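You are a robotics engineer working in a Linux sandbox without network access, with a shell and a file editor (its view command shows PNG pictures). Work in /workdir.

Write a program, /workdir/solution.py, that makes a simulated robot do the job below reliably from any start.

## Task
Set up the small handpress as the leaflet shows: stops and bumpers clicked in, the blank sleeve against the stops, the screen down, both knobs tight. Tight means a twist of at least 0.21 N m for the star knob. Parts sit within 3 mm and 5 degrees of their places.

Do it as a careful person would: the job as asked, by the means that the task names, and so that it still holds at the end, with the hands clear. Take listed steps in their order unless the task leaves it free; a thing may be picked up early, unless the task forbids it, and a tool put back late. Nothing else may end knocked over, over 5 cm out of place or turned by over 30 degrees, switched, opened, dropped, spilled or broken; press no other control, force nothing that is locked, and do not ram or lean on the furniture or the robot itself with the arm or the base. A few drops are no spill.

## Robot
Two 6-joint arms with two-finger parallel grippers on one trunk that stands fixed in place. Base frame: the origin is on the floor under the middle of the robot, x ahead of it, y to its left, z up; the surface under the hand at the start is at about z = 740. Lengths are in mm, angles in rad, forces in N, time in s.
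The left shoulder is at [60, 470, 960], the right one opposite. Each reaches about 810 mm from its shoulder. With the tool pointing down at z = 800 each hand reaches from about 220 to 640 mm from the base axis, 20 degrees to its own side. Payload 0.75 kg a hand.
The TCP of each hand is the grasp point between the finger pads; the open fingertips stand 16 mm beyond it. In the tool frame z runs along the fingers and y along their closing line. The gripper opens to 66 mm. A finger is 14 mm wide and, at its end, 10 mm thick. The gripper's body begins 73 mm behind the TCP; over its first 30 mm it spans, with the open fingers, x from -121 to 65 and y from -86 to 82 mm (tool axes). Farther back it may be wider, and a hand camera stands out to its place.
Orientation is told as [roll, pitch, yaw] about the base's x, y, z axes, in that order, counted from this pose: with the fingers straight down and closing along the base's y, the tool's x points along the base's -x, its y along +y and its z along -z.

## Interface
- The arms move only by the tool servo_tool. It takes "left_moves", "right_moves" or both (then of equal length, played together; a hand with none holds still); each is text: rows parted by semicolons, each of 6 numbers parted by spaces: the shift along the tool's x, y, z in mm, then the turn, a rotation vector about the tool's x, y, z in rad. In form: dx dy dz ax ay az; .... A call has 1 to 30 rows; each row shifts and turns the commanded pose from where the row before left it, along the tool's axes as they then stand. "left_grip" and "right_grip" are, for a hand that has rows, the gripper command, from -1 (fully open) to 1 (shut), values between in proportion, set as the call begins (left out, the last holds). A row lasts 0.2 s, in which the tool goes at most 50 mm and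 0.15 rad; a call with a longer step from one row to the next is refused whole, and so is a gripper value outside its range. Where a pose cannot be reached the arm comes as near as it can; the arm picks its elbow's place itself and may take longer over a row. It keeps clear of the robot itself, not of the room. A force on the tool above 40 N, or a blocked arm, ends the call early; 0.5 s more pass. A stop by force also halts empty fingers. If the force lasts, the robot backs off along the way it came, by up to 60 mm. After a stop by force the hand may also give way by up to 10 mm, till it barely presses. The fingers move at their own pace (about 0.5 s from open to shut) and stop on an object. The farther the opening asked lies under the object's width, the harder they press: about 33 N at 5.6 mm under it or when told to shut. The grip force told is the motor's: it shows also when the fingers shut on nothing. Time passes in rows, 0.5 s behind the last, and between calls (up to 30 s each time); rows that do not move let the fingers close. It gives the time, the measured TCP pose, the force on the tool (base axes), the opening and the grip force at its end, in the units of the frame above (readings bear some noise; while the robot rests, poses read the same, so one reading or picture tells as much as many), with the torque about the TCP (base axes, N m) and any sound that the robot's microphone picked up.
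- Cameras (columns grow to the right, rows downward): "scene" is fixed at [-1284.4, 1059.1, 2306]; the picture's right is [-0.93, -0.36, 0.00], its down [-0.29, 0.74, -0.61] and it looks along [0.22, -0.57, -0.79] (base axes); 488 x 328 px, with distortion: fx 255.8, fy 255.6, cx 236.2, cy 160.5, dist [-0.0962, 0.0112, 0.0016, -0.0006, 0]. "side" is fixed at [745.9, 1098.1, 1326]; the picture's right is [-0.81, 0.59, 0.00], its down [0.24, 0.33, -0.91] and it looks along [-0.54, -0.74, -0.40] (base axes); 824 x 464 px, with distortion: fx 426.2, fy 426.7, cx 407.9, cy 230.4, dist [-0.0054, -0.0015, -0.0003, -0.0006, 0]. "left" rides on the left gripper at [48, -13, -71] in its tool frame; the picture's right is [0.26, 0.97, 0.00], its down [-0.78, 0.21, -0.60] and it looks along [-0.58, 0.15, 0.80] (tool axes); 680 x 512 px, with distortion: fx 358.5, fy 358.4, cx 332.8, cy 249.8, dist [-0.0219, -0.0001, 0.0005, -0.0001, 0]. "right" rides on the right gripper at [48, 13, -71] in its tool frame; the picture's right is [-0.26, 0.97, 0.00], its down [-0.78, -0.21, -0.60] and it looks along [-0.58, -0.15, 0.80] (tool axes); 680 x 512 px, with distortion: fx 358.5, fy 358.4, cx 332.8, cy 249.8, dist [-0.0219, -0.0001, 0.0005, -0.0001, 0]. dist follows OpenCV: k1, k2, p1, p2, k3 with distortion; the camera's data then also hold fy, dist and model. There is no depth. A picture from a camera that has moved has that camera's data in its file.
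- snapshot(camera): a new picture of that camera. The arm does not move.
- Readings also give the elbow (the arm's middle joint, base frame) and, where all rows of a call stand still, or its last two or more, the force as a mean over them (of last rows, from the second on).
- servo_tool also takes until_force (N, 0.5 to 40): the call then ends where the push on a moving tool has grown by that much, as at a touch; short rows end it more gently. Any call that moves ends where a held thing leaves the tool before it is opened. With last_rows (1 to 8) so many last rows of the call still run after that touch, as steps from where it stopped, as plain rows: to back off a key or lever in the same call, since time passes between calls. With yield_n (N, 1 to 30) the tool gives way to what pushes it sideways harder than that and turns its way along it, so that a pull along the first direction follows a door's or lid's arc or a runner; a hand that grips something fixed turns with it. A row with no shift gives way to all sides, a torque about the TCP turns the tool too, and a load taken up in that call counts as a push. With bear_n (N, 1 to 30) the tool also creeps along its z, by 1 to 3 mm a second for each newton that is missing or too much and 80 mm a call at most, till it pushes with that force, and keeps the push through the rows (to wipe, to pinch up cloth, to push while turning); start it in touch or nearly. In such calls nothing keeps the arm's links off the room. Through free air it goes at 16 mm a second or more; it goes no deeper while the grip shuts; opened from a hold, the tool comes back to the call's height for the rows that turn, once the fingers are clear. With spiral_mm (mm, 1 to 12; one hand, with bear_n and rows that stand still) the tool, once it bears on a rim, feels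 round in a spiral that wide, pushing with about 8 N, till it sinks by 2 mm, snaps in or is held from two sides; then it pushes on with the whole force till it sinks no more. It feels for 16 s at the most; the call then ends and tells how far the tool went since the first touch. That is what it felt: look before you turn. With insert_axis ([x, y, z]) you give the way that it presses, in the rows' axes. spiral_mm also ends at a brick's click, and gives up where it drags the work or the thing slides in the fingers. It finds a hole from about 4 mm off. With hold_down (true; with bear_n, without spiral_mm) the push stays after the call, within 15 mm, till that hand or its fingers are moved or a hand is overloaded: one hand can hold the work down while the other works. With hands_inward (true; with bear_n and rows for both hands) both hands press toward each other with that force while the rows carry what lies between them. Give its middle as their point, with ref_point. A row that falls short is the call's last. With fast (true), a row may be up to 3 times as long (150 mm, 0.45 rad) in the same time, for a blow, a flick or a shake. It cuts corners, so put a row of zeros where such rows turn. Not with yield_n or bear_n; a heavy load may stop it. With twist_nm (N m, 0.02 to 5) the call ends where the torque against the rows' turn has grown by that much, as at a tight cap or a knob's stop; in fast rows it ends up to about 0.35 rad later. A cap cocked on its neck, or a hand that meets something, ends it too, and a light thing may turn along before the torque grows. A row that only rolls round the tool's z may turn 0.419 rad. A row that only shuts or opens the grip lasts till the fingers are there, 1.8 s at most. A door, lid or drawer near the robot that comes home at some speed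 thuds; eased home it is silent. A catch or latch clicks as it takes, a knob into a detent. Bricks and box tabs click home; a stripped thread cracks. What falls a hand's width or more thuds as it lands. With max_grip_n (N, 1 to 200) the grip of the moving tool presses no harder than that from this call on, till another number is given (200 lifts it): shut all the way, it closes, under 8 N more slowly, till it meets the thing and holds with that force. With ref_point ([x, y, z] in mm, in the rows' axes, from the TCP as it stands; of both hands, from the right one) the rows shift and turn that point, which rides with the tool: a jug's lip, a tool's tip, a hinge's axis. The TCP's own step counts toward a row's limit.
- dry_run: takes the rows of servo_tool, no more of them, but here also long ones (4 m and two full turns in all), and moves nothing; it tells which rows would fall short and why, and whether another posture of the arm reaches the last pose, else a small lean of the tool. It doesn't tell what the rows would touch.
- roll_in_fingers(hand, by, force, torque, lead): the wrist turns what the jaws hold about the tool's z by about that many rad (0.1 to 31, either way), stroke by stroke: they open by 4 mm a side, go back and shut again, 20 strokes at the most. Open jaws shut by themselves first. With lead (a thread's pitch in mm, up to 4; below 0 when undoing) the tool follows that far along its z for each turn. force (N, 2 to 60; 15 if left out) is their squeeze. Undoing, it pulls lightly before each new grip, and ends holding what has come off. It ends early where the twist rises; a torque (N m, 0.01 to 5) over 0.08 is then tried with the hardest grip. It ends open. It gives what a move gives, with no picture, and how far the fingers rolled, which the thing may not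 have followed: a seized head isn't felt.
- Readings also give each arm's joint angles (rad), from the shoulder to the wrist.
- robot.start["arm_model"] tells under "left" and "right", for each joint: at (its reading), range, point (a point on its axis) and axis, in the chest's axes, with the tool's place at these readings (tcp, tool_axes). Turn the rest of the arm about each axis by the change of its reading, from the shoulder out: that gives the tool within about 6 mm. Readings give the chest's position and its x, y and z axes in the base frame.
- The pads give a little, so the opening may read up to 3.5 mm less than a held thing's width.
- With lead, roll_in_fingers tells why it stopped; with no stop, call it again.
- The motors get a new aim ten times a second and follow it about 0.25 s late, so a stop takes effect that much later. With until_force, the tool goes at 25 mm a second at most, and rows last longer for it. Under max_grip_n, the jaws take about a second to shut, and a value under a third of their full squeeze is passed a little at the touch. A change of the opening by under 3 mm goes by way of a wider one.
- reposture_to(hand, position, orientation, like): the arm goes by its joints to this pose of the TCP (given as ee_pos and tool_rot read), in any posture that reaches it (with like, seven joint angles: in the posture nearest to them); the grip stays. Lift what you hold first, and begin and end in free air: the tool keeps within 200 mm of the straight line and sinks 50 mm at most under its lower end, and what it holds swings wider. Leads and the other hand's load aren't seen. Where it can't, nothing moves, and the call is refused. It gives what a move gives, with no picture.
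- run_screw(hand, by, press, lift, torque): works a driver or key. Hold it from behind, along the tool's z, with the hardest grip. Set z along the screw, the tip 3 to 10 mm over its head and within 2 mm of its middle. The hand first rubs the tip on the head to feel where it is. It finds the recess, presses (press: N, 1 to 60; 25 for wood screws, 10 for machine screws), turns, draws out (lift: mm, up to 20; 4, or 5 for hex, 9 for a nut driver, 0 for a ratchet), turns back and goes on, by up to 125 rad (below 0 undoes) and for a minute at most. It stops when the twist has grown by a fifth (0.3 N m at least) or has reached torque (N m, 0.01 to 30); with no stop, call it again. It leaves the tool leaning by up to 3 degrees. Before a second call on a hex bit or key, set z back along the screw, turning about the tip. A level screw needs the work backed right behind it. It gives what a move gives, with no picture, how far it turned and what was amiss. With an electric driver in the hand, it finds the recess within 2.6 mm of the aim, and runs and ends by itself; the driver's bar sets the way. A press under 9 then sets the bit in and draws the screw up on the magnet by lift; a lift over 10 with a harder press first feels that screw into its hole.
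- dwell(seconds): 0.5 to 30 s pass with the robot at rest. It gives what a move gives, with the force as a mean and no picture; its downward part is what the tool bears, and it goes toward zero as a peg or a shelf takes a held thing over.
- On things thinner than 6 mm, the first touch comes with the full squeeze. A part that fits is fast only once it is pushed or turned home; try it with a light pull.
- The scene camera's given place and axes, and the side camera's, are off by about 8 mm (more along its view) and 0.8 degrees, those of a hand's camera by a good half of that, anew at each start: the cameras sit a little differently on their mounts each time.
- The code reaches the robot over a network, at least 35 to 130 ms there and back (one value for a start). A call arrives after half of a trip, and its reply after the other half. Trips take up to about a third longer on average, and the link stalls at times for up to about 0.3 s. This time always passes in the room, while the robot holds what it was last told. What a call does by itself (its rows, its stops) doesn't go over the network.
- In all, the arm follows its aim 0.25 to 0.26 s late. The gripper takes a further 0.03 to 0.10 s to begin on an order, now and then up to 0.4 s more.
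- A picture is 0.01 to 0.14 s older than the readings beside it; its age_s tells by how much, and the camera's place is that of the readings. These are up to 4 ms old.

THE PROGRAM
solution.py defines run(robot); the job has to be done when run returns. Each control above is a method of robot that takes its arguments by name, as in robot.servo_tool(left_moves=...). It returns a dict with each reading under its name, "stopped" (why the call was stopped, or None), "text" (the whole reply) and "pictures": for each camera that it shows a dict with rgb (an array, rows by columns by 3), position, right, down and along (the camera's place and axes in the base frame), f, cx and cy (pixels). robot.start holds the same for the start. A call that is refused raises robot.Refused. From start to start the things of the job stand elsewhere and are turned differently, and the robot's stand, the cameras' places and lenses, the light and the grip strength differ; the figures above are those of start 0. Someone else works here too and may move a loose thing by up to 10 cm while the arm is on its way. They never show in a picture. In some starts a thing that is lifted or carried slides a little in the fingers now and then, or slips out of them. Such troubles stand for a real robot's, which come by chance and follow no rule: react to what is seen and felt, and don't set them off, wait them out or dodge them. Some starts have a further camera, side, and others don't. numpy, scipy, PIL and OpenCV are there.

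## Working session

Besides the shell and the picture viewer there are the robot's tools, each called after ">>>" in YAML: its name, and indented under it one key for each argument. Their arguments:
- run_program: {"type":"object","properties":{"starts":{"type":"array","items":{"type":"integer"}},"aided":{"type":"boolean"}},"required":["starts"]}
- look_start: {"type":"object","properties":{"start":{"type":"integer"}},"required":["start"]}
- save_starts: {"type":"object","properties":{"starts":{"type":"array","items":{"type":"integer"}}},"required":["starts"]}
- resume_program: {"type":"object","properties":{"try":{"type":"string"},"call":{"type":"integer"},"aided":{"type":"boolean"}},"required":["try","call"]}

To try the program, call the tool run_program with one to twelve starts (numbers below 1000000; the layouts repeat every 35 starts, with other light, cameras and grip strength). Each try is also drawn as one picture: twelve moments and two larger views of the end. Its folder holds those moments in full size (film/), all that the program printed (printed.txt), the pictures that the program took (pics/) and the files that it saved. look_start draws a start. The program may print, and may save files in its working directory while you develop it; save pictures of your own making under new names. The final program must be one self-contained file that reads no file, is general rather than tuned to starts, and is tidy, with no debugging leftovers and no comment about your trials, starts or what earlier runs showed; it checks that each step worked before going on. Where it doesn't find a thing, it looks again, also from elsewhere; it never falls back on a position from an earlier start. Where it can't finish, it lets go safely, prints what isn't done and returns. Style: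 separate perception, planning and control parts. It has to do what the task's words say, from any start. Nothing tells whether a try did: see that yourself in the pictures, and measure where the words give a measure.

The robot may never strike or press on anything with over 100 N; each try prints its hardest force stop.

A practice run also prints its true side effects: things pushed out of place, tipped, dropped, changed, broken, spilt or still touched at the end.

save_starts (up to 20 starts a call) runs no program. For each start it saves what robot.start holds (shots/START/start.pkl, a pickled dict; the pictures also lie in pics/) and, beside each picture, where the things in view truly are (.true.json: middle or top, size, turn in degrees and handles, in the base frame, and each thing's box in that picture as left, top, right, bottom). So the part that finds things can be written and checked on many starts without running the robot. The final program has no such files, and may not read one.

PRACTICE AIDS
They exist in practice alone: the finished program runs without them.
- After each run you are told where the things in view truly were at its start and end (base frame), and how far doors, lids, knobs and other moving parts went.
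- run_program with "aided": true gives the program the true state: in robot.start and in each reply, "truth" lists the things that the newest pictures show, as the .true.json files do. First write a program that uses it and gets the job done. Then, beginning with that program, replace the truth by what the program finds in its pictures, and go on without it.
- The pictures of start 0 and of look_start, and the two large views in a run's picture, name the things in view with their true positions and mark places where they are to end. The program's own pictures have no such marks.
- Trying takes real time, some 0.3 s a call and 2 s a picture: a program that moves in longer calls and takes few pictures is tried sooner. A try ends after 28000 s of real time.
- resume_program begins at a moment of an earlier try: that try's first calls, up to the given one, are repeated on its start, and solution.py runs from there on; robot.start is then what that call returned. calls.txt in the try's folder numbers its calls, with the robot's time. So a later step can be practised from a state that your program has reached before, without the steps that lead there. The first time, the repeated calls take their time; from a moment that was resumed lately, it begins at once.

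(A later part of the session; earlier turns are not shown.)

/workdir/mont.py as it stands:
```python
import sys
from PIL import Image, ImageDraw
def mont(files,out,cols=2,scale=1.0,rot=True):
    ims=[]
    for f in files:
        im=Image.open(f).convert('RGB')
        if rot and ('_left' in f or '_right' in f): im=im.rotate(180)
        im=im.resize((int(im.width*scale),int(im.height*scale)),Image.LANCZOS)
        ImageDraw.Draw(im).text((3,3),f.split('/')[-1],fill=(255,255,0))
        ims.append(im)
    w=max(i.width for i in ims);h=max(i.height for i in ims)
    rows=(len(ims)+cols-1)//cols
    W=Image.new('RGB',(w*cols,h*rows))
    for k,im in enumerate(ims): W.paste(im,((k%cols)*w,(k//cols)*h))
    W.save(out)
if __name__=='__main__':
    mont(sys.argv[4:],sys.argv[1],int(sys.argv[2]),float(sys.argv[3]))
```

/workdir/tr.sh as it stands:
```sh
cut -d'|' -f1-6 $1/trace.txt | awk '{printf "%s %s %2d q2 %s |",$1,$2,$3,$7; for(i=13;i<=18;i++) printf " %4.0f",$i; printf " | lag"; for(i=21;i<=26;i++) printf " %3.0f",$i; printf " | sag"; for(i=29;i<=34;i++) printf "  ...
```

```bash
            left = shift - (carry(arm.tool, FINGERTIP) - carry(start, FINGERTIP))
            ahead = left @ way
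            if ahead < 1.5 or lead @ way > np.linalg.norm(shift) - ahead + 60:
                break
            lead += min(12.0, ahead) * way + (left - ahead * way) * [1.2, 1.2, 0.5]
            if self.rig.send({arm: [self.joints(arm, shifted(start, lead)) + arm.sag] * 2}):
                break
        self.rig.sync(arm)
        return carry(arm.tool, FINGERTIP) - carry(start, FINGERTIP)

'''+s[b:]
open(p,'w').write(s)
E
cat > src/35_scene.py <<'E'
# ----------------------------------------------------------------------------
# Perception: the things on the table
# ----------------------------------------------------------------------------

class Scene:
    """What is known of the things on the table."""

    def __init__(self):
        self.things = []
        self.bed = None

    def all(self, kind):
        return [thing for thing in self.things if thing.kind is kind]

    def loose(self, kind):
        return [thing for thing in self.all(kind) if thing.seat is None]

    def others(self, thing):
        """The shapes that may hide a thing."""
        return [(other.shape, other.pose) for other in self.things
                if other is not thing and gap(other.pose, thing.pose) < 320]

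    def refit(self, thing, views, slack, reaches=(10, 6, 4, 2, 2)):
        """Move a thing onto its edges in some views. Returns how well it then agrees with them."""
        others = self.others(thing)
        thing.pose = fit_shape(thing.shape, thing.pose, views, slack, others, reaches)
        return agreement(thing.shape, thing.pose, views, others)[0]

    def move_bed(self, T):
        self.bed.pose = T
        for thing in self.things:
            if thing.seat is not None:
                thing.pose = T @ thing.seat

    def refit_bed(self, views, slack=2.5):
        """Find the bed anew in some views, since it slides rather easily."""
        bed = self.bed
        bed.pose = level(*bed.place[:2], self.bed_height, yaw_of(bed.pose))
        reaches = (24, 16, 10, 6, 4, 2, 2) if slack > 4 else (8, 5, 3, 2)
        score = self.refit(bed, views, (slack, slack, 0.7, 0.002, 0.002, slack / 150), reaches)
        self.move_bed(bed.pose)
        return score

    def settle(self, thing, seat):
        """Note a thing as fitted to the bed."""
        thing.seat, thing.pose = seat, self.bed.pose @ seat


E
cat > src/54_hands.py <<'E'


# ----------------------------------------------------------------------------
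# Control: taking things and letting them go
# ----------------------------------------------------------------------------

class Hands:
    """Takes, carries and leaves things, guided by the hands' cameras."""

    def __init__(self, rig, mover, scene):
        self.rig, self.mover, self.scene = rig, mover, scene

    def observe(self, arm, spot, distance=240, elevation=55, swing=0):
        """Take a picture of a spot; None if the camera cannot get there. Angles are in degrees."""
        T = plan_view(arm, spot, distance, elevation * DEG, swing * DEG, self.rig.other(arm).tool)
        if T is None:
            return None
        self.mover.travel(arm, T, FULL_OPENING, rest=1)
        return self.rig.look(arm)

    def reach_for(self, thing, hold):
        """Bring the open fingers round a thing, looking at it on the way."""
        arm, mover = hold.arm, self.mover
        mover.park(self.rig.other(arm))
        thing.pose = hold.pose
        mover.travel(arm, mover.hover(arm, hold.tool, 75, hold.opening), hold.opening, rest=1)
        views, slack = [self.rig.look(arm)], (3, 3, 1.5, 0.02, 0.02, 0.03 if thing.kind.fold else 0.001)
        self.scene.refit(thing, views, slack)
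        mover.line(arm, arm.eye.tool(mover.above(arm, thing.pose @ hold.grasp.tool, 25)), 20, rest=1)
        views.append(self.rig.look(arm))
        score = self.scene.refit(thing, views, slack)
        log("  reach", thing.kind.name, arm.name, "tilt %.0f" % (hold.grasp.tilt / DEG), hold.opening, twist_between(hold.pose, thing.pose) * [1, 1, 1, 57, 57, 57], "%.2f" % score)
        T = thing.pose @ hold.grasp.tool
        low = mover.ground(thing).headroom(carry(T, finger_points(hold.opening)))
        T = shifted(T, np.clip(0.6 - low, 0, 1.5) * Z)
        mover.line(arm, shifted(T, 10 * Z))
        self.rig.settle(arm, shifted(T, 10 * Z), tolerance=1.5, tries=2)
        mover.line(arm, T, 6)
        self.rig.settle(arm, T, tolerance=1.0, tries=3)

    def close_on(self, arm, thing, grasp):
        """Shut the fingers on a thing, which they centre and square between them."""
        self.mover.grip(arm, 0, thing.kind.squeeze)
        if not -5 - 8 * grasp.rough < arm.opening - grasp.width < 2.5 + 5 * grasp.rough:
            raise Failure(f"the fingers missed the {thing.kind.name}")
        G = inverse(arm.tool) @ thing.pose
        G = shifted(G, -Y * carry(G, carry(grasp.tool, FINGERTIP))[1])
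        if not grasp.rough:
            G = turned(G, np.cross(G[:3, :3] @ grasp.tool[:3, 1], Y), FINGERTIP)
        arm.held, arm.grasp, arm.style = thing, G, grasp

    def pick(self, thing, hold):
        arm = hold.arm
        self.reach_for(thing, hold)
        self.close_on(arm, thing, hold.grasp)
        self.mover.rise(arm, 30, 8, rest=1)
        self.inspect(arm, self.rig.look(arm))

    def inspect(self, arm, view):
        """Find in the hand's own picture how it holds its thing."""
        thing, own = arm.held, copy.copy(view)
        own.pose = arm.eye.mount
        slack = (2, 2, 2, 0.1, 0.1, 0.2) if arm.style.rough else (2, 0.3, 2, 0.03, 0.05, 0.02)
        G = fit_shape(thing.shape, arm.grasp, [own], slack, reaches=(10, 6, 4, 2, 2))
        log("  inhand", twist_between(arm.grasp, G) * [1, 1, 1, 57, 57, 57], "%.2f %d" % agreement(thing.shape, G, [own]), "open", arm.opening)
        arm.grasp, thing.pose = G, arm.tool @ G

    def release(self, arm, opening, height=35):
        self.mover.grip(arm, opening)
        arm.held = None
        self.mover.rise(arm, height)

    def set_down(self, hold):
        """Put the held thing down on a stage."""
        arm, mover = hold.arm, self.mover
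        thing, local = arm.held, inverse(self.scene.bed.pose) @ hold.pose
        mover.travel(arm, shifted(hold.pose, 25 * Z) @ inverse(arm.grasp), rest=1)
        self.aim(arm)
        goal = self.scene.bed.pose @ local
        T, point = goal @ inverse(arm.grasp), arm.grasp[:3, 3]
        mover.line(arm, mover.swung(arm, T, point, 8))
        self.rig.settle(arm, mover.swung(arm, T, point, 6), point, tolerance=1.0, tries=3)
        mover.lower(arm, point, thing.place[2] - goal[2, 3], 1.5, wiggle=0)
        log("  set", twist_between(goal, thing.pose) * [1, 1, 1, 57, 57, 57])
        self.release(arm, hold.opening)
        thing.pose = level(*thing.place[:2], goal[2, 3], yaw_of(thing.pose))

    def aim(self, arm):
        """Find the held thing and the bed in one picture, so that the errors of the camera's pose cancel."""
        view = self.rig.look(arm)
        self.inspect(arm, view)
        before = self.scene.bed.pose
        score = self.scene.refit_bed([view])
        log("  bed", twist_between(before, self.scene.bed.pose) * [1, 1, 1, 57, 57, 57], "%.2f" % score)
        return view

    def hand_over(self, giver, hold):
        """Pass a thing that is held from below to the other hand."""
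        thing, taker, mover = giver.held, hold.arm, self.mover
        meeting, twin = plan_meeting(giver, taker, thing.kind, hold.grasp)
        mover.travel(giver, meeting @ inverse(giver.grasp), rest=1)
        self.inspect(giver, self.rig.look(giver))
        opening = min(hold.grasp.width + 20, FULL_OPENING)

        def goal(back):
            return thing.pose @ twin @ hold.grasp.tool @ pose(-back * Z)

        mover.travel(taker, goal(110), opening)
        views = []
        for back in (60, 22):
            mover.line(taker, goal(back), 20, rest=1)
            views.append(self.rig.look(taker))
            before = thing.pose
            score = self.scene.refit(thing, views, (3, 3, 3, 0.04, 0.04, 0.04))
            giver.grasp = inverse(giver.tool) @ thing.pose
            log("  meet", twist_between(before, thing.pose) * [1, 1, 1, 57, 57, 57], "%.2f" % score)
        mover.line(taker, goal(8), 6)
        self.rig.settle(taker, goal(8), tolerance=1.2, tries=3)
        mover.line(taker, goal(0), 4)
        self.rig.settle(taker, goal(0), tolerance=0.8, tries=3)
        thing.pose = thing.pose @ twin
        giver.grasp = giver.grasp @ twin
        self.close_on(taker, thing, hold.grasp)
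        giver.held = None
        mover.grip(giver, giver.opening + 8)
        mover.line(giver, giver.tool @ pose(-25 * Z), 6)
        mover.line(giver, giver.tool @ pose(-85 * Z), 30)
        mover.park(giver)
        self.inspect(taker, self.rig.look(taker))

    def touch(self, spot, force):
        """Press on a spot with the shut fingertips. Returns the arm, and how high over the spot they stay."""
        mover = self.mover
        arm, T = plan_touch(self.rig.arms, spot, mover.ground())
        mover.park(self.rig.other(arm))
        mover.travel(arm, mover.swung(arm, T, FINGERTIP, 22), 0)
        mover.line(arm, mover.swung(arm, T, FINGERTIP, 8))
        self.rig.settle(arm, mover.swung(arm, T, FINGERTIP, 6), tolerance=1.2, tries=3)
        mover.lower(arm, FINGERTIP, arm.tool[2, 3] - T[2, 3], force, wiggle=0)
        return arm, arm.tool[2, 3] - T[2, 3]
E
cat > src/56_fitting.py <<'E'


# ----------------------------------------------------------------------------
# Control: fitting each part to the press
# ----------------------------------------------------------------------------

class Fitter:
    """Fits the thing that a hand holds to its seat, and checks that it sits."""

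    def __init__(self, rig, mover, scene, hands):
        self.rig, self.mover, self.scene, self.hands = rig, mover, scene, hands

    def fit(self, hold):
        ways = {PLATEN: self.platen, STOP: self.peg, BUMPER: self.peg, SLEEVE: self.sleeve, SCREEN: self.screen,
                JAW: self.jaw, KNOB: self.knob, SQUEEGEE: self.squeegee}
        ways[hold.arm.held.kind](hold.arm, hold, inverse(self.scene.bed.pose) @ hold.pose)

    def tool_for(self, arm, local, height=0.0):
        """The tool's pose that brings the held thing a height over a pose in the bed's frame."""
        return self.scene.bed.pose @ shifted(local, height * Z) @ inverse(arm.grasp)

    def approach(self, arm, local, height):
        self.mover.park(self.rig.other(arm))
        self.mover.travel(arm, arm.eye.tool(self.mover.above(arm, self.tool_for(arm, local), height)), rest=1)
        return self.hands.aim(arm)

    def insert(self, arm, local, height, tip, depth, force, capture):
        """Feel for the way in with a point of the held thing, which first touches a height over its seat."""
        T, point = self.tool_for(arm, local, height), carry(arm.grasp, tip)
        self.mover.line(arm, self.mover.swung(arm, T, point, 9))
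        if not self.mover.seek(arm, T, point, depth, force, capture, 10):
            raise Failure(f"the {arm.held.kind.name} does not go in")

    def sink(self, arm, local, height, force):
        """Lower the held thing straight to a height over its seat. Returns how high over the seat it stays."""
        point, goal = arm.grasp[:3, 3], (self.scene.bed.pose @ local)[2, 3]
        start, way = arm.tool, max(arm.held.place[2] - goal - height, 0.0)
        poses = [shifted(start, -drop * Z) for drop in np.linspace(0, way, int(way / 4) + 2)[1:]]
        self.mover.bear(arm, poses, -0.3 * force * Z, point)
        for _ in range(3):
            left = arm.held.place[2] - goal - height
            if left < 0.7 or self.mover.lower(arm, point, min(left, 3.0), force) < 0.3:
                break
        return arm.held.place[2] - goal

    def platen(self, arm, hold, local):
        """Dip one corner into the recess, lead it into the recess's corner, and lay the platen down from there."""
        mover, thing = self.mover, arm.held
        self.approach(arm, local, 32)
        bed = self.scene.bed.pose
        end = -np.sign(bed[0, 0])
        side = np.sign((arm.chain.shoulder - thing.place) @ bed[:3, 1])
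        corner = local[:3, 3] + (126 * end, 25 * side, 0)

        def lying(pitch, roll, off_end, off_side, height):
            T = turned(local, (-side * roll * DEG, end * pitch * DEG, 0), corner)
            return self.tool_for(arm, shifted(T, (-end * off_end, -side * off_side, 0)), height)

        def lead(a, b, count, force):
            poses = [lying(*values) for values in np.linspace(a, b, count + 1)[1:]]
            mover.bear(arm, poses, bed[:3, :3] @ (np.array(force) * (end, side, -1)), FINGERTIP)
            log("   lead", b, twist_between(bed @ local, thing.pose) * [1, 1, 1, 57, 57, 57], arm.force)

        mover.line(arm, lying(2, 8, 6, 4, 15), 8)
        self.rig.settle(arm, lying(2, 8, 6, 4, 13), tolerance=1.2, lever=120, tries=3)
        lead((2, 8, 6, 4, 13), (2, 8, 6, 4, 4.5), 3, (0, 0, 0))
        self.rig.settle(arm, lying(2, 8, 6, 4, 4.5), tolerance=1.2, lever=120, tries=2)
        lead((2, 8, 6, 4, 4.5), (2, 8, -2, 4, 4.5), 3, (2.5, 0, 0))
        lead((2, 8, -2, 4, 4.5), (0, 8, -2, 4, 4), 3, (2.5, 0, 0))
        lead((0, 8, -2, 4, 4), (0, 8, -1, -2, 4), 3, (1.5, 2.5, 0))
        lead((0, 8, -1, -2, 4), (0, 0, -1, -1, 2), 5, (1, 2, 1))
        lead((0, 0, -1, -1, 2), (0, 0, 0, 0, 0), 2, (0, 0, 5))
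        mover.lower(arm, FINGERTIP, 0, 7)
        left = thing.place[2] - (bed @ local)[2, 3]
        log("   platen left", left, twist_between(bed @ local, thing.pose) * [1, 1, 1, 57, 57, 57])
        if left > 2.5:
            raise Failure("the platen does not go into the recess")
        self.hands.release(arm, hold.opening)

    def peg(self, arm, hold, local):
        """Feel the stem into its hole, let go, and press the head till it clicks."""
        thing, bed = arm.held, self.scene.bed
        self.approach(arm, local, 30)
        self.rig.sounds.clear()
        self.insert(arm, local, STEM, -STEM * Z, 3.5, 2.5, 1.2)
        self.sink(arm, local, 1.0, 2.0)
        self.hands.release(arm, hold.opening, 25)
        thing.pose = bed.pose @ local
        top = thing.place + thing.shape.corners()[:, 2].max() * Z
        for force in (12, 18):
            if any("snap" in sound for sound in self.rig.sounds):
                break
            arm, left = self.hands.touch(top, force)
            log("   press", force, left, self.rig.sounds)
            self.mover.rise(arm, 25)
        if not any("snap" in sound for sound in self.rig.sounds):
            raise Failure(f"the {thing.kind.name} does not click in")

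    def sleeve(self, arm, hold, local):
        """Lay the sleeve just short of the stops, and slide it against them under the fingertips."""
        mover, thing, away = self.mover, arm.held, np.array([4.0, -3.0, 0])
        self.approach(arm, shifted(local, away), 30)
        T = self.tool_for(arm, shifted(local, away))
        T = shifted(T, -mover.ground().headroom(carry(T, finger_points(arm.opening))) * Z)
        mover.line(arm, mover.swung(arm, T, FINGERTIP, 8))
        self.rig.settle(arm, mover.swung(arm, T, FINGERTIP, 6), tolerance=1.2, lever=120, tries=3)
        mover.lower(arm, FINGERTIP, arm.tool[2, 3] - T[2, 3], 0.5, wiggle=0)
        self.hands.release(arm, hold.opening)
        thing.pose = self.scene.bed.pose @ shifted(local, away)
        for attempt in range(4):
            views = [self.hands.observe(arm, carry(self.scene.bed.pose, (-40, 25, 0)), 240, 70)]
            self.scene.refit_bed(views)
            score = self.scene.refit(thing, views, (4, 4, 0.5, 0.003, 0.003, 0.03))
            miss = twist_between(inverse(self.scene.bed.pose) @ thing.pose, local)
            log("   sleeve", miss * [1, 1, 1, 57, 57, 57], "%.2f" % score)
            if np.abs(miss[:2]).max() + 60 * abs(miss[5]) < 1.2:
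                return
            arm, _ = self.hands.touch(thing.place + 3 * Z, 3)
            way = self.scene.bed.pose[:3, :3] @ np.r_[miss[:2] + (-2.5, 2.5), 0]
            start = arm.tool
            mover.bear(arm, [shifted(start, share * way) for share in (0.3, 0.6, 1, 1)], 2.5 * unit(way) - 3 * Z, FINGERTIP)
            log("   slid", (arm.tool[:3, 3] - start[:3, 3]) @ self.scene.bed.pose[:3, :3])
            mover.rise(arm, 25)
            thing.pose = blend(thing.pose, self.scene.bed.pose @ local, 0.7)
        raise Failure("the sleeve does not lie against the stops")

    def screen(self, arm, hold, local):
        """Thread the screen's two holes on the studs; the other hand's camera watches that end."""
        thing, other, height = arm.held, self.rig.other(arm), STUD_TOP - local[2, 3]
        self.approach(arm, local, height + 19)
        watch = self.hands.observe(other, carry(self.scene.bed.pose, (130, 25, 40)), 230, 35)
        self.mover.line(arm, self.tool_for(arm, local, height + 10), rest=1)
        views = [self.rig.look(arm)] + ([self.rig.look(other)] if watch else [])
        score = self.scene.refit(thing, views, (2, 2, 2, 0.03, 0.03, 0.02), (8, 6, 4, 2, 2))
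        log("   screen", twist_between(arm.tool @ arm.grasp, thing.pose) * [1, 1, 1, 57, 57, 57], "%.2f" % score)
        arm.grasp = inverse(arm.tool) @ thing.pose
        self.scene.refit_bed(views)
        self.insert(arm, local, height, (144, 0, 0), 5.0, 1.5, 1.0)
        left = self.sink(arm, local, 0.0, 2.0)
        log("   screen left", left, twist_between(self.scene.bed.pose @ local, thing.pose) * [1, 1, 1, 57, 57, 57])
        self.hands.release(arm, hold.opening)

    def jaw(self, arm, hold, local):
        height = STUD_TOP - local[2, 3]
        self.approach(arm, local, height + 17)
        self.insert(arm, local, height, 0 * Z, 4.5, 4.0, 1.0)
        left = self.sink(arm, local, 0.5, 2.0)
        log("   jaw left", left, twist_between(self.scene.bed.pose @ local, arm.held.pose) * [1, 1, 1, 57, 57, 57])
        self.hands.release(arm, hold.opening)

    def squeegee(self, arm, hold, local):
        self.approach(arm, local, 34)
        self.insert(arm, local, 12, 0 * Z, 5.0, 2.0, 1.0)
        left = self.sink(arm, local, 0.0, 2.0)
        log("   squeegee left", left)
        self.hands.release(arm, hold.opening)

    def knob(self, arm, hold, local):
        """Set the knob on its stud, start the thread with a first turn, then run it down and tighten it."""
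        thing, height = arm.held, STUD_TOP + 0.5 - local[2, 3]
        self.approach(arm, local, height + 14)
        self.insert(arm, local, height, 0 * Z, 1.0, 4.0, 1.0)
        start, point = arm.tool, arm.grasp[:3, 3]
        axis = carry(start, point)
        for part in np.array_split(np.linspace(0, hold.arc, int(hold.arc / 0.09) + 2)[1:], 3):
            self.mover.bear(arm, [turned(start, -angle * Z, axis) for angle in part], -3 * Z, point)
        log("   first turn", hold.arc / DEG, twist_between(self.scene.bed.pose @ local, thing.pose) * [1, 1, 1, 57, 57, 57])
        self.mover.grip(arm, 44)
        arm.held = None
        thing.pose = level(*thing.place, 0)
        self.run_down(arm, thing, local)

    def run_down(self, arm, thing, local):
        """Turn a knob clockwise, stroke by stroke, till it is tight."""
        mover, rig, ground = self.mover, self.rig, self.mover.ground(thing)
        lowest = (self.scene.bed.pose @ local)[2, 3]
        seat = level(*thing.place[:2], lowest)
        hold = Access([arm], grasps_for(KNOB), KNOB.twins(seat, 72), ground).for_turning().cheapest()
        grasp, first, centre = hold.grasp.tool, yaw_of(hold.pose), thing.place.copy()
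        log("   strokes", hold.grasp.tilt / DEG, hold.arc / DEG)

        def at(angle):
            return level(*centre, first - angle) @ grasp

        def now():
            return wrap(first - yaw_of(arm.tool @ inverse(grasp)) - 1.0) + 1.0

        def arc(end, step):
            return [mover.joints(arm, at(a)) for a in np.linspace(now(), end, int(abs(end - now()) / step) + 2)[1:]]

        def follow_pads():
            across = unit(arm.tool[:3, 1] * [1, 1, 0])
            centre[:] += 0.5 * across * (((arm.tool @ inverse(grasp))[:3, 3] - centre) @ across)

        def stroke(begin, end, opening, step, twist):
            mover.run(arm, arc(begin, 0.135), rest=1)
            mover.grip(arm, opening)
            if abs(arm.opening - 30.5) > 3:
                mover.grip(arm, 44)
                raise Failure("the knob is not on its stud")
            follow_pads()
            stopped = rig.send({arm: arm.aims(arc(end, step))}, twist_nm=twist)
            follow_pads()
            turn = now() - begin
            mover.grip(arm, 44)
            centre[2] = max(centre[2] - turn / (2 * np.pi), lowest)
            log("   stroke %.0f" % (turn / DEG), centre, stopped or "")
            return turn, bool(stopped)

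        mover.line(arm, at(now()), 6)
        total = 0.0
        while total < 9 * 2 * np.pi:
            turn, stopped = stroke(0.0, hold.arc, 28, 0.135, 0.12)
            total += max(turn, 0.3)
            if stopped:
                begin = max(hold.arc / 2 - 0.5, 0.0)
                if stroke(begin, min(begin + 1.0, hold.arc), 0, 0.02, 0.4)[1]:
                    mover.rise(arm, 35)
                    return
        raise Failure("the knob does not get tight")
E
cat > src/60_job.py <<'E'


# ----------------------------------------------------------------------------
# The job
# ----------------------------------------------------------------------------

class Job:
    """Goes through the leaflet's steps."""

    STUD_REACH = 665.0      # how far from a shoulder a knob is easy to turn
    LEEWAY = 46.0           # how far a board may end from where it stood

    def __init__(self, robot):
        self.rig, self.scene = Rig(robot), Scene()
        self.mover = Mover(self.rig, self.scene.things)
        self.hands = Hands(self.rig, self.mover, self.scene)
        self.fitter = Fitter(self.rig, self.mover, self.scene, self.hands)
        self.homes = {}

    def pull_bed(self):
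        """Draw the bed nearer where its studs lie too far away, as far as there is room for that."""
        bed, mover = self.scene.bed, self.mover
        home = self.homes.setdefault(bed, bed.place.copy())
        ground = mover.ground(*[thing for thing in self.scene.things if thing is bed or thing.seat is not None])
        front = carry(bed.pose, np.linspace((-180 * np.sign(bed.pose[0, 0]), -120, -24), (-180 * np.sign(bed.pose[0, 0]), 120, -24), 120))
        studs, way = carry(bed.pose, raised(STUDS, 0)), 0.0
        shoulders = np.array([arm.chain.shoulder for arm in self.rig.arms])
        while (np.linalg.norm((studs[:, None] - shoulders - way * X)[..., :2], axis=2).min(1).max() > self.STUD_REACH
               and np.linalg.norm(bed.place - way * X - home) < self.LEEWAY - 1
               and ground.headroom(front - (way + 10) * X) > 0):
            way += 1
        arm, T = plan_hook(self.rig.arms, bed.pose, mover.ground())
        if way < 8 or arm is None:
            return
        mover.park(self.rig.other(arm))
        mover.travel(arm, shifted(T, 20 * Z), 0)
        self.rig.settle(arm, shifted(T, 20 * Z), tolerance=2)
        mover.line(arm, T)
        came = mover.drag(arm, -(way + 3) * X)
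        mover.line(arm, shifted(arm.tool, 3 * X))
        mover.rise(arm, 30)
        self.scene.move_bed(shifted(bed.pose, (came[0] + 4) * X))
        before = bed.pose
        views = [self.hands.observe(arm, carry(bed.pose, spot), 230, 60, swing) for spot, swing in (((-60, 0, 0), -20), ((60, 25, 0), 15))]
        score = self.scene.refit_bed([view for view in views if view], 8)
        log("pulled", way, came, twist_between(before, bed.pose) * [1, 1, 1, 57, 57, 57], "%.2f" % score, bed.place - home)

    def slide_tray(self, shift):
        """Draw the tray along by one of its blocks, with all that lies on it."""
        tray, mover = self.scene.all(TRAY)[0], self.mover
        self.homes.setdefault(tray, tray.place.copy())
        hold = Access(self.rig.arms, grasps_for(TRAY), [tray.pose], mover.ground(tray)).cheapest()
        if hold is None:
            raise Failure("the tray cannot be grasped")
        arm = hold.arm
        self.hands.reach_for(tray, hold)
        mover.grip(arm, 0)
        riders = [thing for thing in self.scene.things if thing is not tray and thing.seat is None
                  and np.all(np.abs(carry(inverse(tray.pose), thing.place)[:2]) < (170, 128))]
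        came = mover.drag(arm, shift) * [1, 1, 0]
        self.hands.release(arm, hold.opening)
        for thing in (tray, *riders):
            thing.pose = shifted(thing.pose, came)
        log("tray", shift, came)

    def choose(self, kind, seat, detour):
        """The loose thing of a kind that is easiest to bring to a seat, and the first leg of its way."""
        things = [arm.held for arm in self.rig.arms if arm.held] or self.scene.loose(kind)
        legs = [plan_leg(self.rig.arms, thing, self.scene.bed.pose, seat, self.mover.ground(thing), detour)
                for thing in things]
        return min(zip(things, legs), key=lambda pair: pair[1].cost)

    def fetch(self, kind, seat):
        """Get a thing into a hand so that it can be fitted to a seat. Returns the hold for that."""
        detour = 2.0
        for _ in range(12):
            thing, leg = self.choose(kind, seat, detour)
            holder = next((arm for arm in self.rig.arms if arm.held), None)
            log("leg", kind.name, thing.place, "%.1f" % leg.cost, "held" if holder else "", "staged" * leg.staged, "t %.0f" % self.rig.reply["t"])
            if not np.isfinite(leg.cost):
                if holder:
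                    raise Failure(f"there is no place for the {kind.name} as it is held")
                self.slide_tray(-self.LEEWAY * X)
            elif holder is None:
                self.hands.pick(thing, leg.take)
            elif leg.leave.arm is not holder:
                self.hands.hand_over(holder, leg.leave)
            elif leg.staged:
                self.hands.set_down(leg.leave)
                detour += 3
            else:
                return leg.leave
        raise Failure(f"the {kind.name} cannot be grasped so that it fits")

    def step(self, kind, seat):
        if kind in (PLATEN, SLEEVE):
            self.pull_bed()
        hold = self.fetch(kind, seat)
        thing = hold.arm.held
        self.fitter.fit(hold)
        self.scene.settle(thing, seat)
E
cat > exp/lab.py <<'E'
def aided_job(robot):
    J=Job(robot); rig=J.rig; views=survey(rig); dump((views,list(robot.truth.values())),'survey.pkl'); s=J.scene
    for arm in rig.arms: arm.eye.seat([v for v in views if v.eye is arm.eye])
    B=Bundle(views,755); B.adjust([20,12,8,5,3,2,1,.7,.5,.5]); log('cal',len(B.spots),B.error)
    s.things+=truth_things(robot.truth.values()); s.bed=s.all(BED)[0]; T0=s.bed.pose
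    s.bed.pose=fit_shape(BED.shape,T0,views,[6,6,6,.02,.02,.03],reaches=(12,8,6,4,2,2)); W=s.bed.pose@inverse(T0); s.bed_height=s.bed.place[2]; log('W',twist_between(T0,s.bed.pose)*[1,1,1,57,57,57])
    if not s.all(TRAY): s.things.append(Thing(TRAY,s.all(SLEEVE)[0].pose@pose((0,98,-10))))
    for t in s.things:
        if t is not s.bed: t.pose=W@t.pose
    for t in s.things:
        if t is not s.bed: log(t.kind.name,t.place,'%.2f'%s.refit(t,views,[2,2,1,.01,.01,.02],(5,3,2)))
    J.done=0; return J
def ck(J,name): dump(J,name+'.pkl'); log('CHECKPOINT',name,J.rig.robot.n,J.rig.robot.t)
def resume(robot):
    robot=_Proxy(robot); J=undump(CK[0],robot); robot.n=int(CK[1]); return J
def true(J,name): return [(t['centre'],t.get('yaw'),t.get('tilt')) for t in getattr(J.rig.robot,'last',[]) if name in t['name']]
def steps(J,until=99):
    try:
        while J.done<min(until,len(LEAFLET)):
            ck(J,'s%d'%J.done); J.step(*LEAFLET[J.done]); J.done+=1
        ck(J,'s%d'%J.done)
    except Exception:
        log(traceback.format_exc()[-900:]); print('FAILED at',J.done)
def overlay(scene,v,name):
    im=cv2.resize(v.rgb[:,:,::-1],None,fx=1.5,fy=1.5,interpolation=cv2.INTER_CUBIC)
    for t in scene.things:
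        if np.linalg.norm(t.place-v.origin)<450:
            e=Edges(v,t.shape,t.pose,scene.others(t))
            if len(e.index):
                for p,w in zip(e.pixels*1.5+.25,e.support()): cv2.circle(im,(int(round(p[0]*16)),int(round(p[1]*16))),14,(0,255,0) if w>.4 else (255,0,255),-1,cv2.LINE_AA,4)
    cv2.imwrite(name,im[::-1,::-1])
_N=[0]
def _drawn(refit):
    def f(s,thing,views,*a,**k):
        r=refit(s,thing,views,*a,**k)
        if len(views)<3: _N[0]+=1; overlay(s,views[-1],'o%03d_%s.jpg'%(_N[0],thing.kind.name))
        return r
    return f
Scene.refit=_drawn(Scene.refit)
E
cat > exp/a.py <<'E'
def run(robot):
    J=resume(robot) if CK else aided_job(_Proxy(robot))
    steps(J)
E
python3 - <<'E'
p='/workdir/exp/harness.py'; s=open(p).read()
a=s.index('def seats('); b=s.index('_TR=[None]'); s=s[:a]+s[b:]
open(p,'w').write(s)
E
./build.sh exp/a.py; sed -i 's/^    th,A,bed=setup(s); t0.*/&/' exp/pl2.py; python3 - <<'E'
p='/workdir/exp/pl2.py'; s=open(p).read()
a=s.index('            g=Ground('); b=s.index('            if best is None')
s=s[:a]+"            g=Ground([o for o in th if o is not t]); lv=None; leg=plan_leg(A,t,bed.pose,S,g,2)\n"+s[b:]
s=s.replace("%.1f %.1f)'%","%.1f)'%").replace(",lv.costs.min())",")").replace("'h'*(leg.take.arm is not leg.leave.arm))","'h'*(leg.take.arm is not leg.leave.arm)+('/%.0f'%(leg.leave.arc/DEG) if leg.leave.arc else ''))")
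open(p,'w').write(s)
E
python3 exp/pl2.py 1 8 12 17 21
```

```text
1: pl1 st1 st4h st4h bu1 bu1 sl1 sc1 ja4s ja4 kn6/75 kn3/120 sq0 6s
8: pl1 st2 st1 ? bu2 bu3 sl1 sc1 ja6s ja4s kn8s kn5/90 sq1 4s
12: pl10s st1 st1 st3 bu2 bu6s sl1 sc1 ja2 ja7 kn0/135 kn0/135 sq4 4s
17: pl3 st1 st1 st1 bu1 bu1 sl1 sc1 ja4 ja4s kn4/97 kn1/135 sq0 4s
21: pl1 st2 st1 st4h bu1 bu1 sl2 sc1 ja4s ja8s kn7s kn7/68 sq1 6s
```

>>> run_program:
  starts: [1,5,17]
  aided: true

```text
start 1: the program ran to its end; ended at 94 s after 69 calls; force stops 0; side effects: sp glass is still touched; picture: runs/039_start1/film.png
truly, at the start (base frame, mm): press bed middle [472.0, -50.0, 761.0], turned -90.0 degrees; glass platen middle [461.0, 158.0, 762.0], turned -94.0 degrees; blank sleeve middle [475.0, -467.0, 759.0], turned -1.0 degrees; sleeve screen middle [468.0, 363.0, 768.0], turned 86.0 degrees; clamp jaw middle [540.0, -375.0, 752.0], turned 178.0 degrees; clamp jaw middle [506.0, -544.0, 744.0], turned -5.0 degrees; small squeegee middle [601.0, -357.0, 787.0], turned -91.0 degrees; register stop middle [360.0, -308.0, 754.0], turned -96.0 degrees; register stop middle [437.0, -306.0, 754.0], turned -152.0 degrees; register stop middle [412.0, -207.0, 746.0], turned 36.0 degrees; screen bumper middle [497.0, -265.0, 761.0], turned -91.0 degrees; screen bumper middle [520.0, -224.0, 747.0], turned 47.0 degrees; star knob middle [415.0, -339.0, 759.0], turned 147.0 degrees; star knob middle [391.0, -392.0, 759.0], turned -91.0 degrees; screen board middle [467.0, 255.0, 749.0], turned -94.0 degrees; screen hinge middle [614.0, -25.0, 775.0], turned to -0.0 degrees (shut 0.0, open 65.0)
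truly, at the end (base frame, mm): press bed middle [450.0, -52.0, 761.0], turned -90.0 degrees; glass platen middle [437.0, -28.0, 778.0], turned -91.0 degrees; blank sleeve middle [475.0, -467.0, 759.0], turned -1.0 degrees; sleeve screen middle [468.0, 363.0, 768.0], turned 86.0 degrees; clamp jaw middle [540.0, -375.0, 752.0], turned 178.0 degrees; clamp jaw middle [506.0, -544.0, 744.0], turned -5.0 degrees; small squeegee middle [601.0, -357.0, 787.0], turned -91.0 degrees; register stop middle [360.0, -308.0, 754.0], turned -96.0 degrees; register stop middle [437.0, -306.0, 754.0], turned -152.0 degrees; register stop middle [412.0, -207.0, 746.0], turned 36.0 degrees; screen bumper middle [497.0, -265.0, 761.0], turned -91.0 degrees; screen bumper middle [520.0, -224.0, 747.0], turned 47.0 degrees; star knob middle [415.0, -339.0, 759.0], turned 147.0 degrees; star knob middle [391.0, -392.0, 759.0], turned -91.0 degrees; screen hinge middle [593.0, -28.0, 775.0], turned to -0.0 degrees (shut 0.0, open 65.0); screen board middle [467.0, 255.0, 749.0], turned -94.0 degrees
truly, parts that move: screen hinge turns from 0 (shut) to 65 (open) degrees: -0 at the start, -0 to -0 on the way, -0 at the end
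FAILED at 0

start 5: the program ran to its end; ended at 90 s after 63 calls; force stops 0; side effects: sp glass is still touched; picture: runs/039_start5/film.png
truly, at the start (base frame, mm): press bed middle [472.0, 0.0, 761.0], turned -90.0 degrees; glass platen middle [441.0, 213.0, 762.0], turned -95.0 degrees; blank sleeve middle [462.0, -407.0, 759.0], turned 0.0 degrees; sleeve screen middle [497.0, 380.0, 768.0], turned -114.0 degrees; clamp jaw middle [415.0, -262.0, 752.0], turned -148.0 degrees; clamp jaw middle [488.0, -476.0, 744.0], turned -91.0 degrees; small squeegee middle [587.0, -295.0, 787.0], turned -90.0 degrees; register stop middle [324.0, -161.0, 746.0], turned 156.0 degrees; register stop middle [408.0, -161.0, 746.0], turned -16.0 degrees; register stop middle [432.0, -205.0, 760.0], turned -90.0 degrees; screen bumper middle [476.0, -154.0, 747.0], turned -50.0 degrees; screen bumper middle [532.0, -205.0, 761.0], turned -90.0 degrees; star knob middle [355.0, -230.0, 759.0], turned 75.0 degrees; star knob middle [358.0, -349.0, 759.0], turned 57.0 degrees; fittings board middle [462.0, -310.0, 754.0], turned -90.0 degrees; screen hinge middle [614.0, 25.0, 775.0], turned to -0.0 degrees (shut 0.0, open 65.0)
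truly, at the end (base frame, mm): press bed middle [455.0, -7.0, 761.0], turned -90.0 degrees; glass platen middle [444.0, 18.0, 779.0], turned -90.0 degrees; blank sleeve middle [462.0, -407.0, 759.0], turned 0.0 degrees; sleeve screen middle [497.0, 380.0, 768.0], turned -114.0 degrees; clamp jaw middle [415.0, -262.0, 752.0], turned -148.0 degrees; clamp jaw middle [488.0, -476.0, 744.0], turned -91.0 degrees; small squeegee middle [587.0, -295.0, 787.0], turned -90.0 degrees; register stop middle [432.0, -205.0, 760.0], turned -90.0 degrees; star knob middle [355.0, -230.0, 759.0], turned 75.0 degrees; star knob middle [358.0, -349.0, 759.0], turned 57.0 degrees; screen hinge middle [597.0, 18.0, 775.0], turned to -0.0 degrees (shut 0.0, open 65.0); screen board middle [450.0, 309.0, 749.0], turned -95.0 degrees; fittings board middle [462.0, -310.0, 754.0], turned -90.0 degrees; leaflet middle [809.0, 15.0, 873.0], turned -85.0 degrees
truly, parts that move: screen hinge turns from 0 (shut) to 65 (open) degrees: -0 at the start, -0 to -0 on the way, -0 at the end
FAILED at 0

start 17: the program ran to its end; ended at 90 s after 65 calls; force stops 0; side effects: sp glass is still touched; picture: runs/039_start17/film.png
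truly, at the start (base frame, mm): press bed middle [472.0, -100.0, 761.0], turned -90.0 degrees; glass platen middle [480.0, 135.0, 762.0], turned -79.0 degrees; blank sleeve middle [462.0, -507.0, 759.0], turned 0.0 degrees; sleeve screen middle [455.0, 272.0, 768.0], turned -79.0 degrees; clamp jaw middle [482.0, -583.0, 744.0], turned -146.0 degrees; clamp jaw middle [682.0, -366.0, 744.0], turned 127.0 degrees; small squeegee middle [587.0, -395.0, 787.0], turned -90.0 degrees; register stop middle [317.0, -256.0, 746.0], turned 150.0 degrees; register stop middle [382.0, -305.0, 760.0], turned -90.0 degrees; register stop middle [432.0, -305.0, 760.0], turned -90.0 degrees; screen bumper middle [482.0, -305.0, 761.0], turned -90.0 degrees; screen bumper middle [507.0, -258.0, 747.0], turned -64.0 degrees; star knob middle [415.0, -377.0, 759.0], turned -117.0 degrees; star knob middle [377.0, -433.0, 759.0], turned -90.0 degrees; fittings board middle [462.0, -410.0, 754.0], turned -90.0 degrees; screen board middle [462.0, 231.0, 749.0], turned -79.0 degrees
truly, at the end (base frame, mm): press bed middle [429.0, -98.0, 761.0], turned -91.0 degrees; glass platen middle [476.0, 142.0, 782.0], turned -79.0 degrees; blank sleeve middle [462.0, -507.0, 759.0], turned 0.0 degrees; sleeve screen middle [455.0, 272.0, 768.0], turned -79.0 degrees; clamp jaw middle [482.0, -583.0, 744.0], turned -146.0 degrees; clamp jaw middle [682.0, -366.0, 744.0], turned 127.0 degrees; small squeegee middle [587.0, -395.0, 787.0], turned -90.0 degrees; register stop middle [317.0, -256.0, 746.0], turned 150.0 degrees; register stop middle [382.0, -305.0, 760.0], turned -90.0 degrees; register stop middle [432.0, -305.0, 760.0], turned -90.0 degrees; star knob middle [415.0, -377.0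, 759.0], turned -117.0 degrees; star knob middle [377.0, -433.0, 759.0], turned -90.0 degrees; screen board middle [462.0, 231.0, 749.0], turned -79.0 degrees; screen hinge middle [572.0, -75.0, 775.0], turned to -0.0 degrees (shut 0.0, open 65.0); fittings board middle [462.0, -410.0, 754.0], turned -90.0 degrees; green t-shirt middle [498.0, 537.0, 766.0]
truly, parts that move: screen hinge turns from 0 (shut) to 65 (open) degrees: -0 at the start, -0 to -0 on the way, -0 at the end
FAILED at 0
```

```bash
cd /workdir; for s in 1 5 17; do echo == $s; grep -v "^[a-z]* \[.*\] 0\.[0-9]*$" runs/039_start$s/log.txt | grep -v '^  File\|^    [a-zA-Z^~]' | cut -c1-200; done; bash tr.sh runs/039_start5 | sed -n 22,42p
```

```text
== 1
cal 899 0.1747315523594781
W [ 1.43  1.74 -0.88  0.1  -0.04  0.54]
CHECKPOINT s0 32 28.6
pulled 45.0 [-23.25  -1.1    1.52] [-3.03 -2.59  0.78  0.05  0.14 -0.39] 0.84 [-22.28  -2.59   0.78]
leg platen [460.6  159.97 757.05] 1.2   t 70
  reach platen left tilt 25 66.0 [ 3.06  0.11 -0.71 -0.37 -0.    0.23] 0.75
  inhand [-0.19  0.39 -0.39 -0.69 -0.45  0.21] 0.75 46 open 49.4
leg platen [460.37 164.26 780.15] 0.7 held  t 88
  inhand [-0.17 -0.02 -0.08 -0.06  0.01  0.04] 0.75 46 open 49.4
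  bed [ 0.71  0.74 -0.34 -0.15 -0.22  0.04] 0.69
.py", line 2044, in step
                  ~~~~~~~~^^^^^^^^^^^^^^^^^^^^^^^^^
numpy._core._exceptions._UFuncOutputCastingError: Cannot cast ufunc 'subtract' output from dtype('float64') to dtype('int64') with casting rule 'same_kind'

== 5
cal 770 0.17529744472896894
W [-3.63 -0.94 -0.15  0.02 -0.1  -0.35]
CHECKPOINT s0 32 29.0
pulled 45.0 [-19.28  -5.57   1.58] [-2.52 -7.67  0.29 -0.    0.03 -0.01] 0.86 [-17.8   -7.67   0.29]
leg platen [439.1  212.13 757.48] 0.8   t 70
  reach platen left tilt 10 66.0 [ 2.   -0.3  -0.78  0.17  0.16  0.02] 0.81
  inhand [-0.35  0.35 -0.66  0.   -0.55 -0.02] 0.79 44 open 49.6
leg platen [438.78 214.09 778.96] 0.5 held  t 84
  inhand [-2.01  0.01  0.27 -0.52 -0.14  0.14] 0.70 44 open 49.6
  bed [ 0.35  0.66  0.19 -0.03 -0.01 -0.04] 0.74
.py", line 2044, in step
                  ~~~~~~~~^^^^^^^^^^^^^^^^^^^^^^^^^
numpy._core._exceptions._UFuncOutputCastingError: Cannot cast ufunc 'subtract' output from dtype('float64') to dtype('int64') with casting rule 'same_kind'

== 17
cal 854 0.18814946757097775
W [-1.04 -5.97 -1.3   0.01  0.05 -0.91]
CHECKPOINT s0 32 29.4
pulled 45.0 [-48.09   1.45  -0.5 ] [ 0.6   3.05  0.14  0.04  0.07 -1.07] 0.81 [-43.49   3.05   0.14]
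leg platen [483.13 129.72 756.23] 2.5   t 71
  reach platen left tilt 40 66.0 [ 2.12  0.45 -0.54 -0.15 -0.23 -0.04] 0.78
  inhand [-0.78  0.37 -0.4   0.41  0.01  0.01] 0.80 46 open 49.7
leg platen [482.25 136.56 776.03] inf held  t 90
Traceback (most recent call last):
<run_path>.Failure: there is no place for the platen as it is held

34 r 13 q2 0.91 |  530 1069 -1040  275 -280 -222 | lag  -2  -5  -9   5  -4  -5 | sag  -1 -14 -12  -0   4  -1 | play  0 11  6  2  2  4
35 r  3 q2 0.89 |   -1    3  -20    2    1    3 | lag  -0 -17  -6  -1   1   3 | sag  -1 -15 -12   0   2  -0 | play  0 11  6  3  3  4
36 r  3 q2 0.90 |   -0    1    4   -2    4   -2 | lag  -1 -16   1   8  -2  -6 | sag  -1 -15  -8   0   2  -1 | play  0 11  5  3  3  4
37 r  2 q2 0.93 |   -0   24   32   -0  -59    1 | lag  -0  -3 -11   7   8  -7 | sag  -1 -15  -7   0   2  -1 | play  0 11  6  3  3  4
38 r  2 q2 0.98 |    5  -23   51   -4  -46    6 | lag  10 -26   8   2  17  10 | sag  -1 -14 -10   0   5  -1 | play  0 11  5  3  2  4
39 r  2 q2 1.05 |    4  -37   71   -8  -35   23 | lag  23 -21  -1   6  22   6 | sag  -1 -14 -10   0   5  -1 | play  0 11  5  3  2  4
40 r  2 q2 1.07 |    5   -7   15  -14   -5   25 | lag  42 -22   0  15  20   8 | sag  -1 -14 -10   0   5  -1 | play  0 11  5  3  2  4
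41 r  2 q2 1.07 |    6   -3    4  -14    1   28 | lag  63 -21  -2  24  18  10 | sag  -1 -14 -10   0   5  -1 | play  0 11  5  3  2  4
42 r  2 q2 1.07 |    3    0   -2   -1    6   25 | lag  88 -20  -3  19  14  14 | sag  -1 -14 -10   0   5  -1 | play  0 11  5  3  2  4
43 r  2 q2 1.07 |    6   -0   -1   -9    7   34 | lag 108 -18  -4  22   9   9 | sag  -1 -14 -10   0   5  -1 | play  0 11  5  3  2  4
44 r  2 q2 1.07 |   11    1   -3  -14    4   30 | lag 123 -18  -3  31   6   8 | sag  -1 -14 -10   0   5  -1 | play  0 11  5  3  2  4
46 r  1 q2 1.06 |   -1    8  -11    3   10   -5 | lag  -4  -4 -18   2   4  -5 | sag  -1 -14 -10   0   5  -1 | play  0 11  5  3  2  4
47 r  4 q2 1.04 |   -1  -35  -18    7   64   -9 | lag   0 -38 -12  -2   3  -1 | sag  -1 -14 -11   0   4  -1 | play  0 11  5  2  2  4
48 r  5 q2 1.02 |  122 -150  -21   95  434  255 | lag  -1 -40  -8   6  -4   5 | sag  -1 -19 -10  -1   3   0 | play  0 12  4  2  1  4
50 r 14 q2 2.04 | -1039 -1000 1022  -24  -96 -394 | lag   4 -18   2  -0  -6   1 | sag  -1 -22  -8   0   1   1 | play  0 13  4  3  0  4
51 l 10 q2 1.76 |  611  654 -290  -60 -508  648 | lag   3   1 -16  -2 -10   9 | sag  -2 -13  -4  -1  -1   1 | play  2  9  4  4  3  4
53 l  4 q2 1.76 |  -12  128   -9   -5 -126   10 | lag  -1  -3 -16  -1  -4   2 | sag  -1 -12  -7   0  -3   2 | play  2  9  5  4  4  4
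55 l  2 q2 1.75 |    0   31   -2   -4  -30    8 | lag   5  -1 -13  -9  -2   7 | sag  -0 -12  -8   1  -2   1 | play  2  9  5  3  4  4
56 l  2 q2 1.75 |    1   24    2  -13  -22   14 | lag   4  -3  -2  -2  -3  -2 | sag  -0 -11  -8  -1  -1   2 | play  2  9  5  4  3  4
57 l  1 q2 1.75 |    0    0   -1   15    4  -21 | lag  -0 -12  -7  -1  -5   3 | sag  -0 -12  -8  -0  -1  -0 | play  2  9  5  4  3  3
58 l  1 q2 1.75 |    1    0   -1    2   -2   -6 | lag  -2 -12  -6  -3  -2   9 | sag  -0 -12  -8  -2  -1   1 | play  2  9  5  3  3  2
```

```bash
cd /workdir; ls runs/039_start5/*.jpg; python3 mont.py v/a.png 2 0.7 runs/039_start5/o00[2-5]*.jpg
```

```text
runs/039_start5/o001_bed.jpg
runs/039_start5/o002_platen.jpg
runs/039_start5/o003_platen.jpg
runs/039_start5/o004_bed.jpg
```

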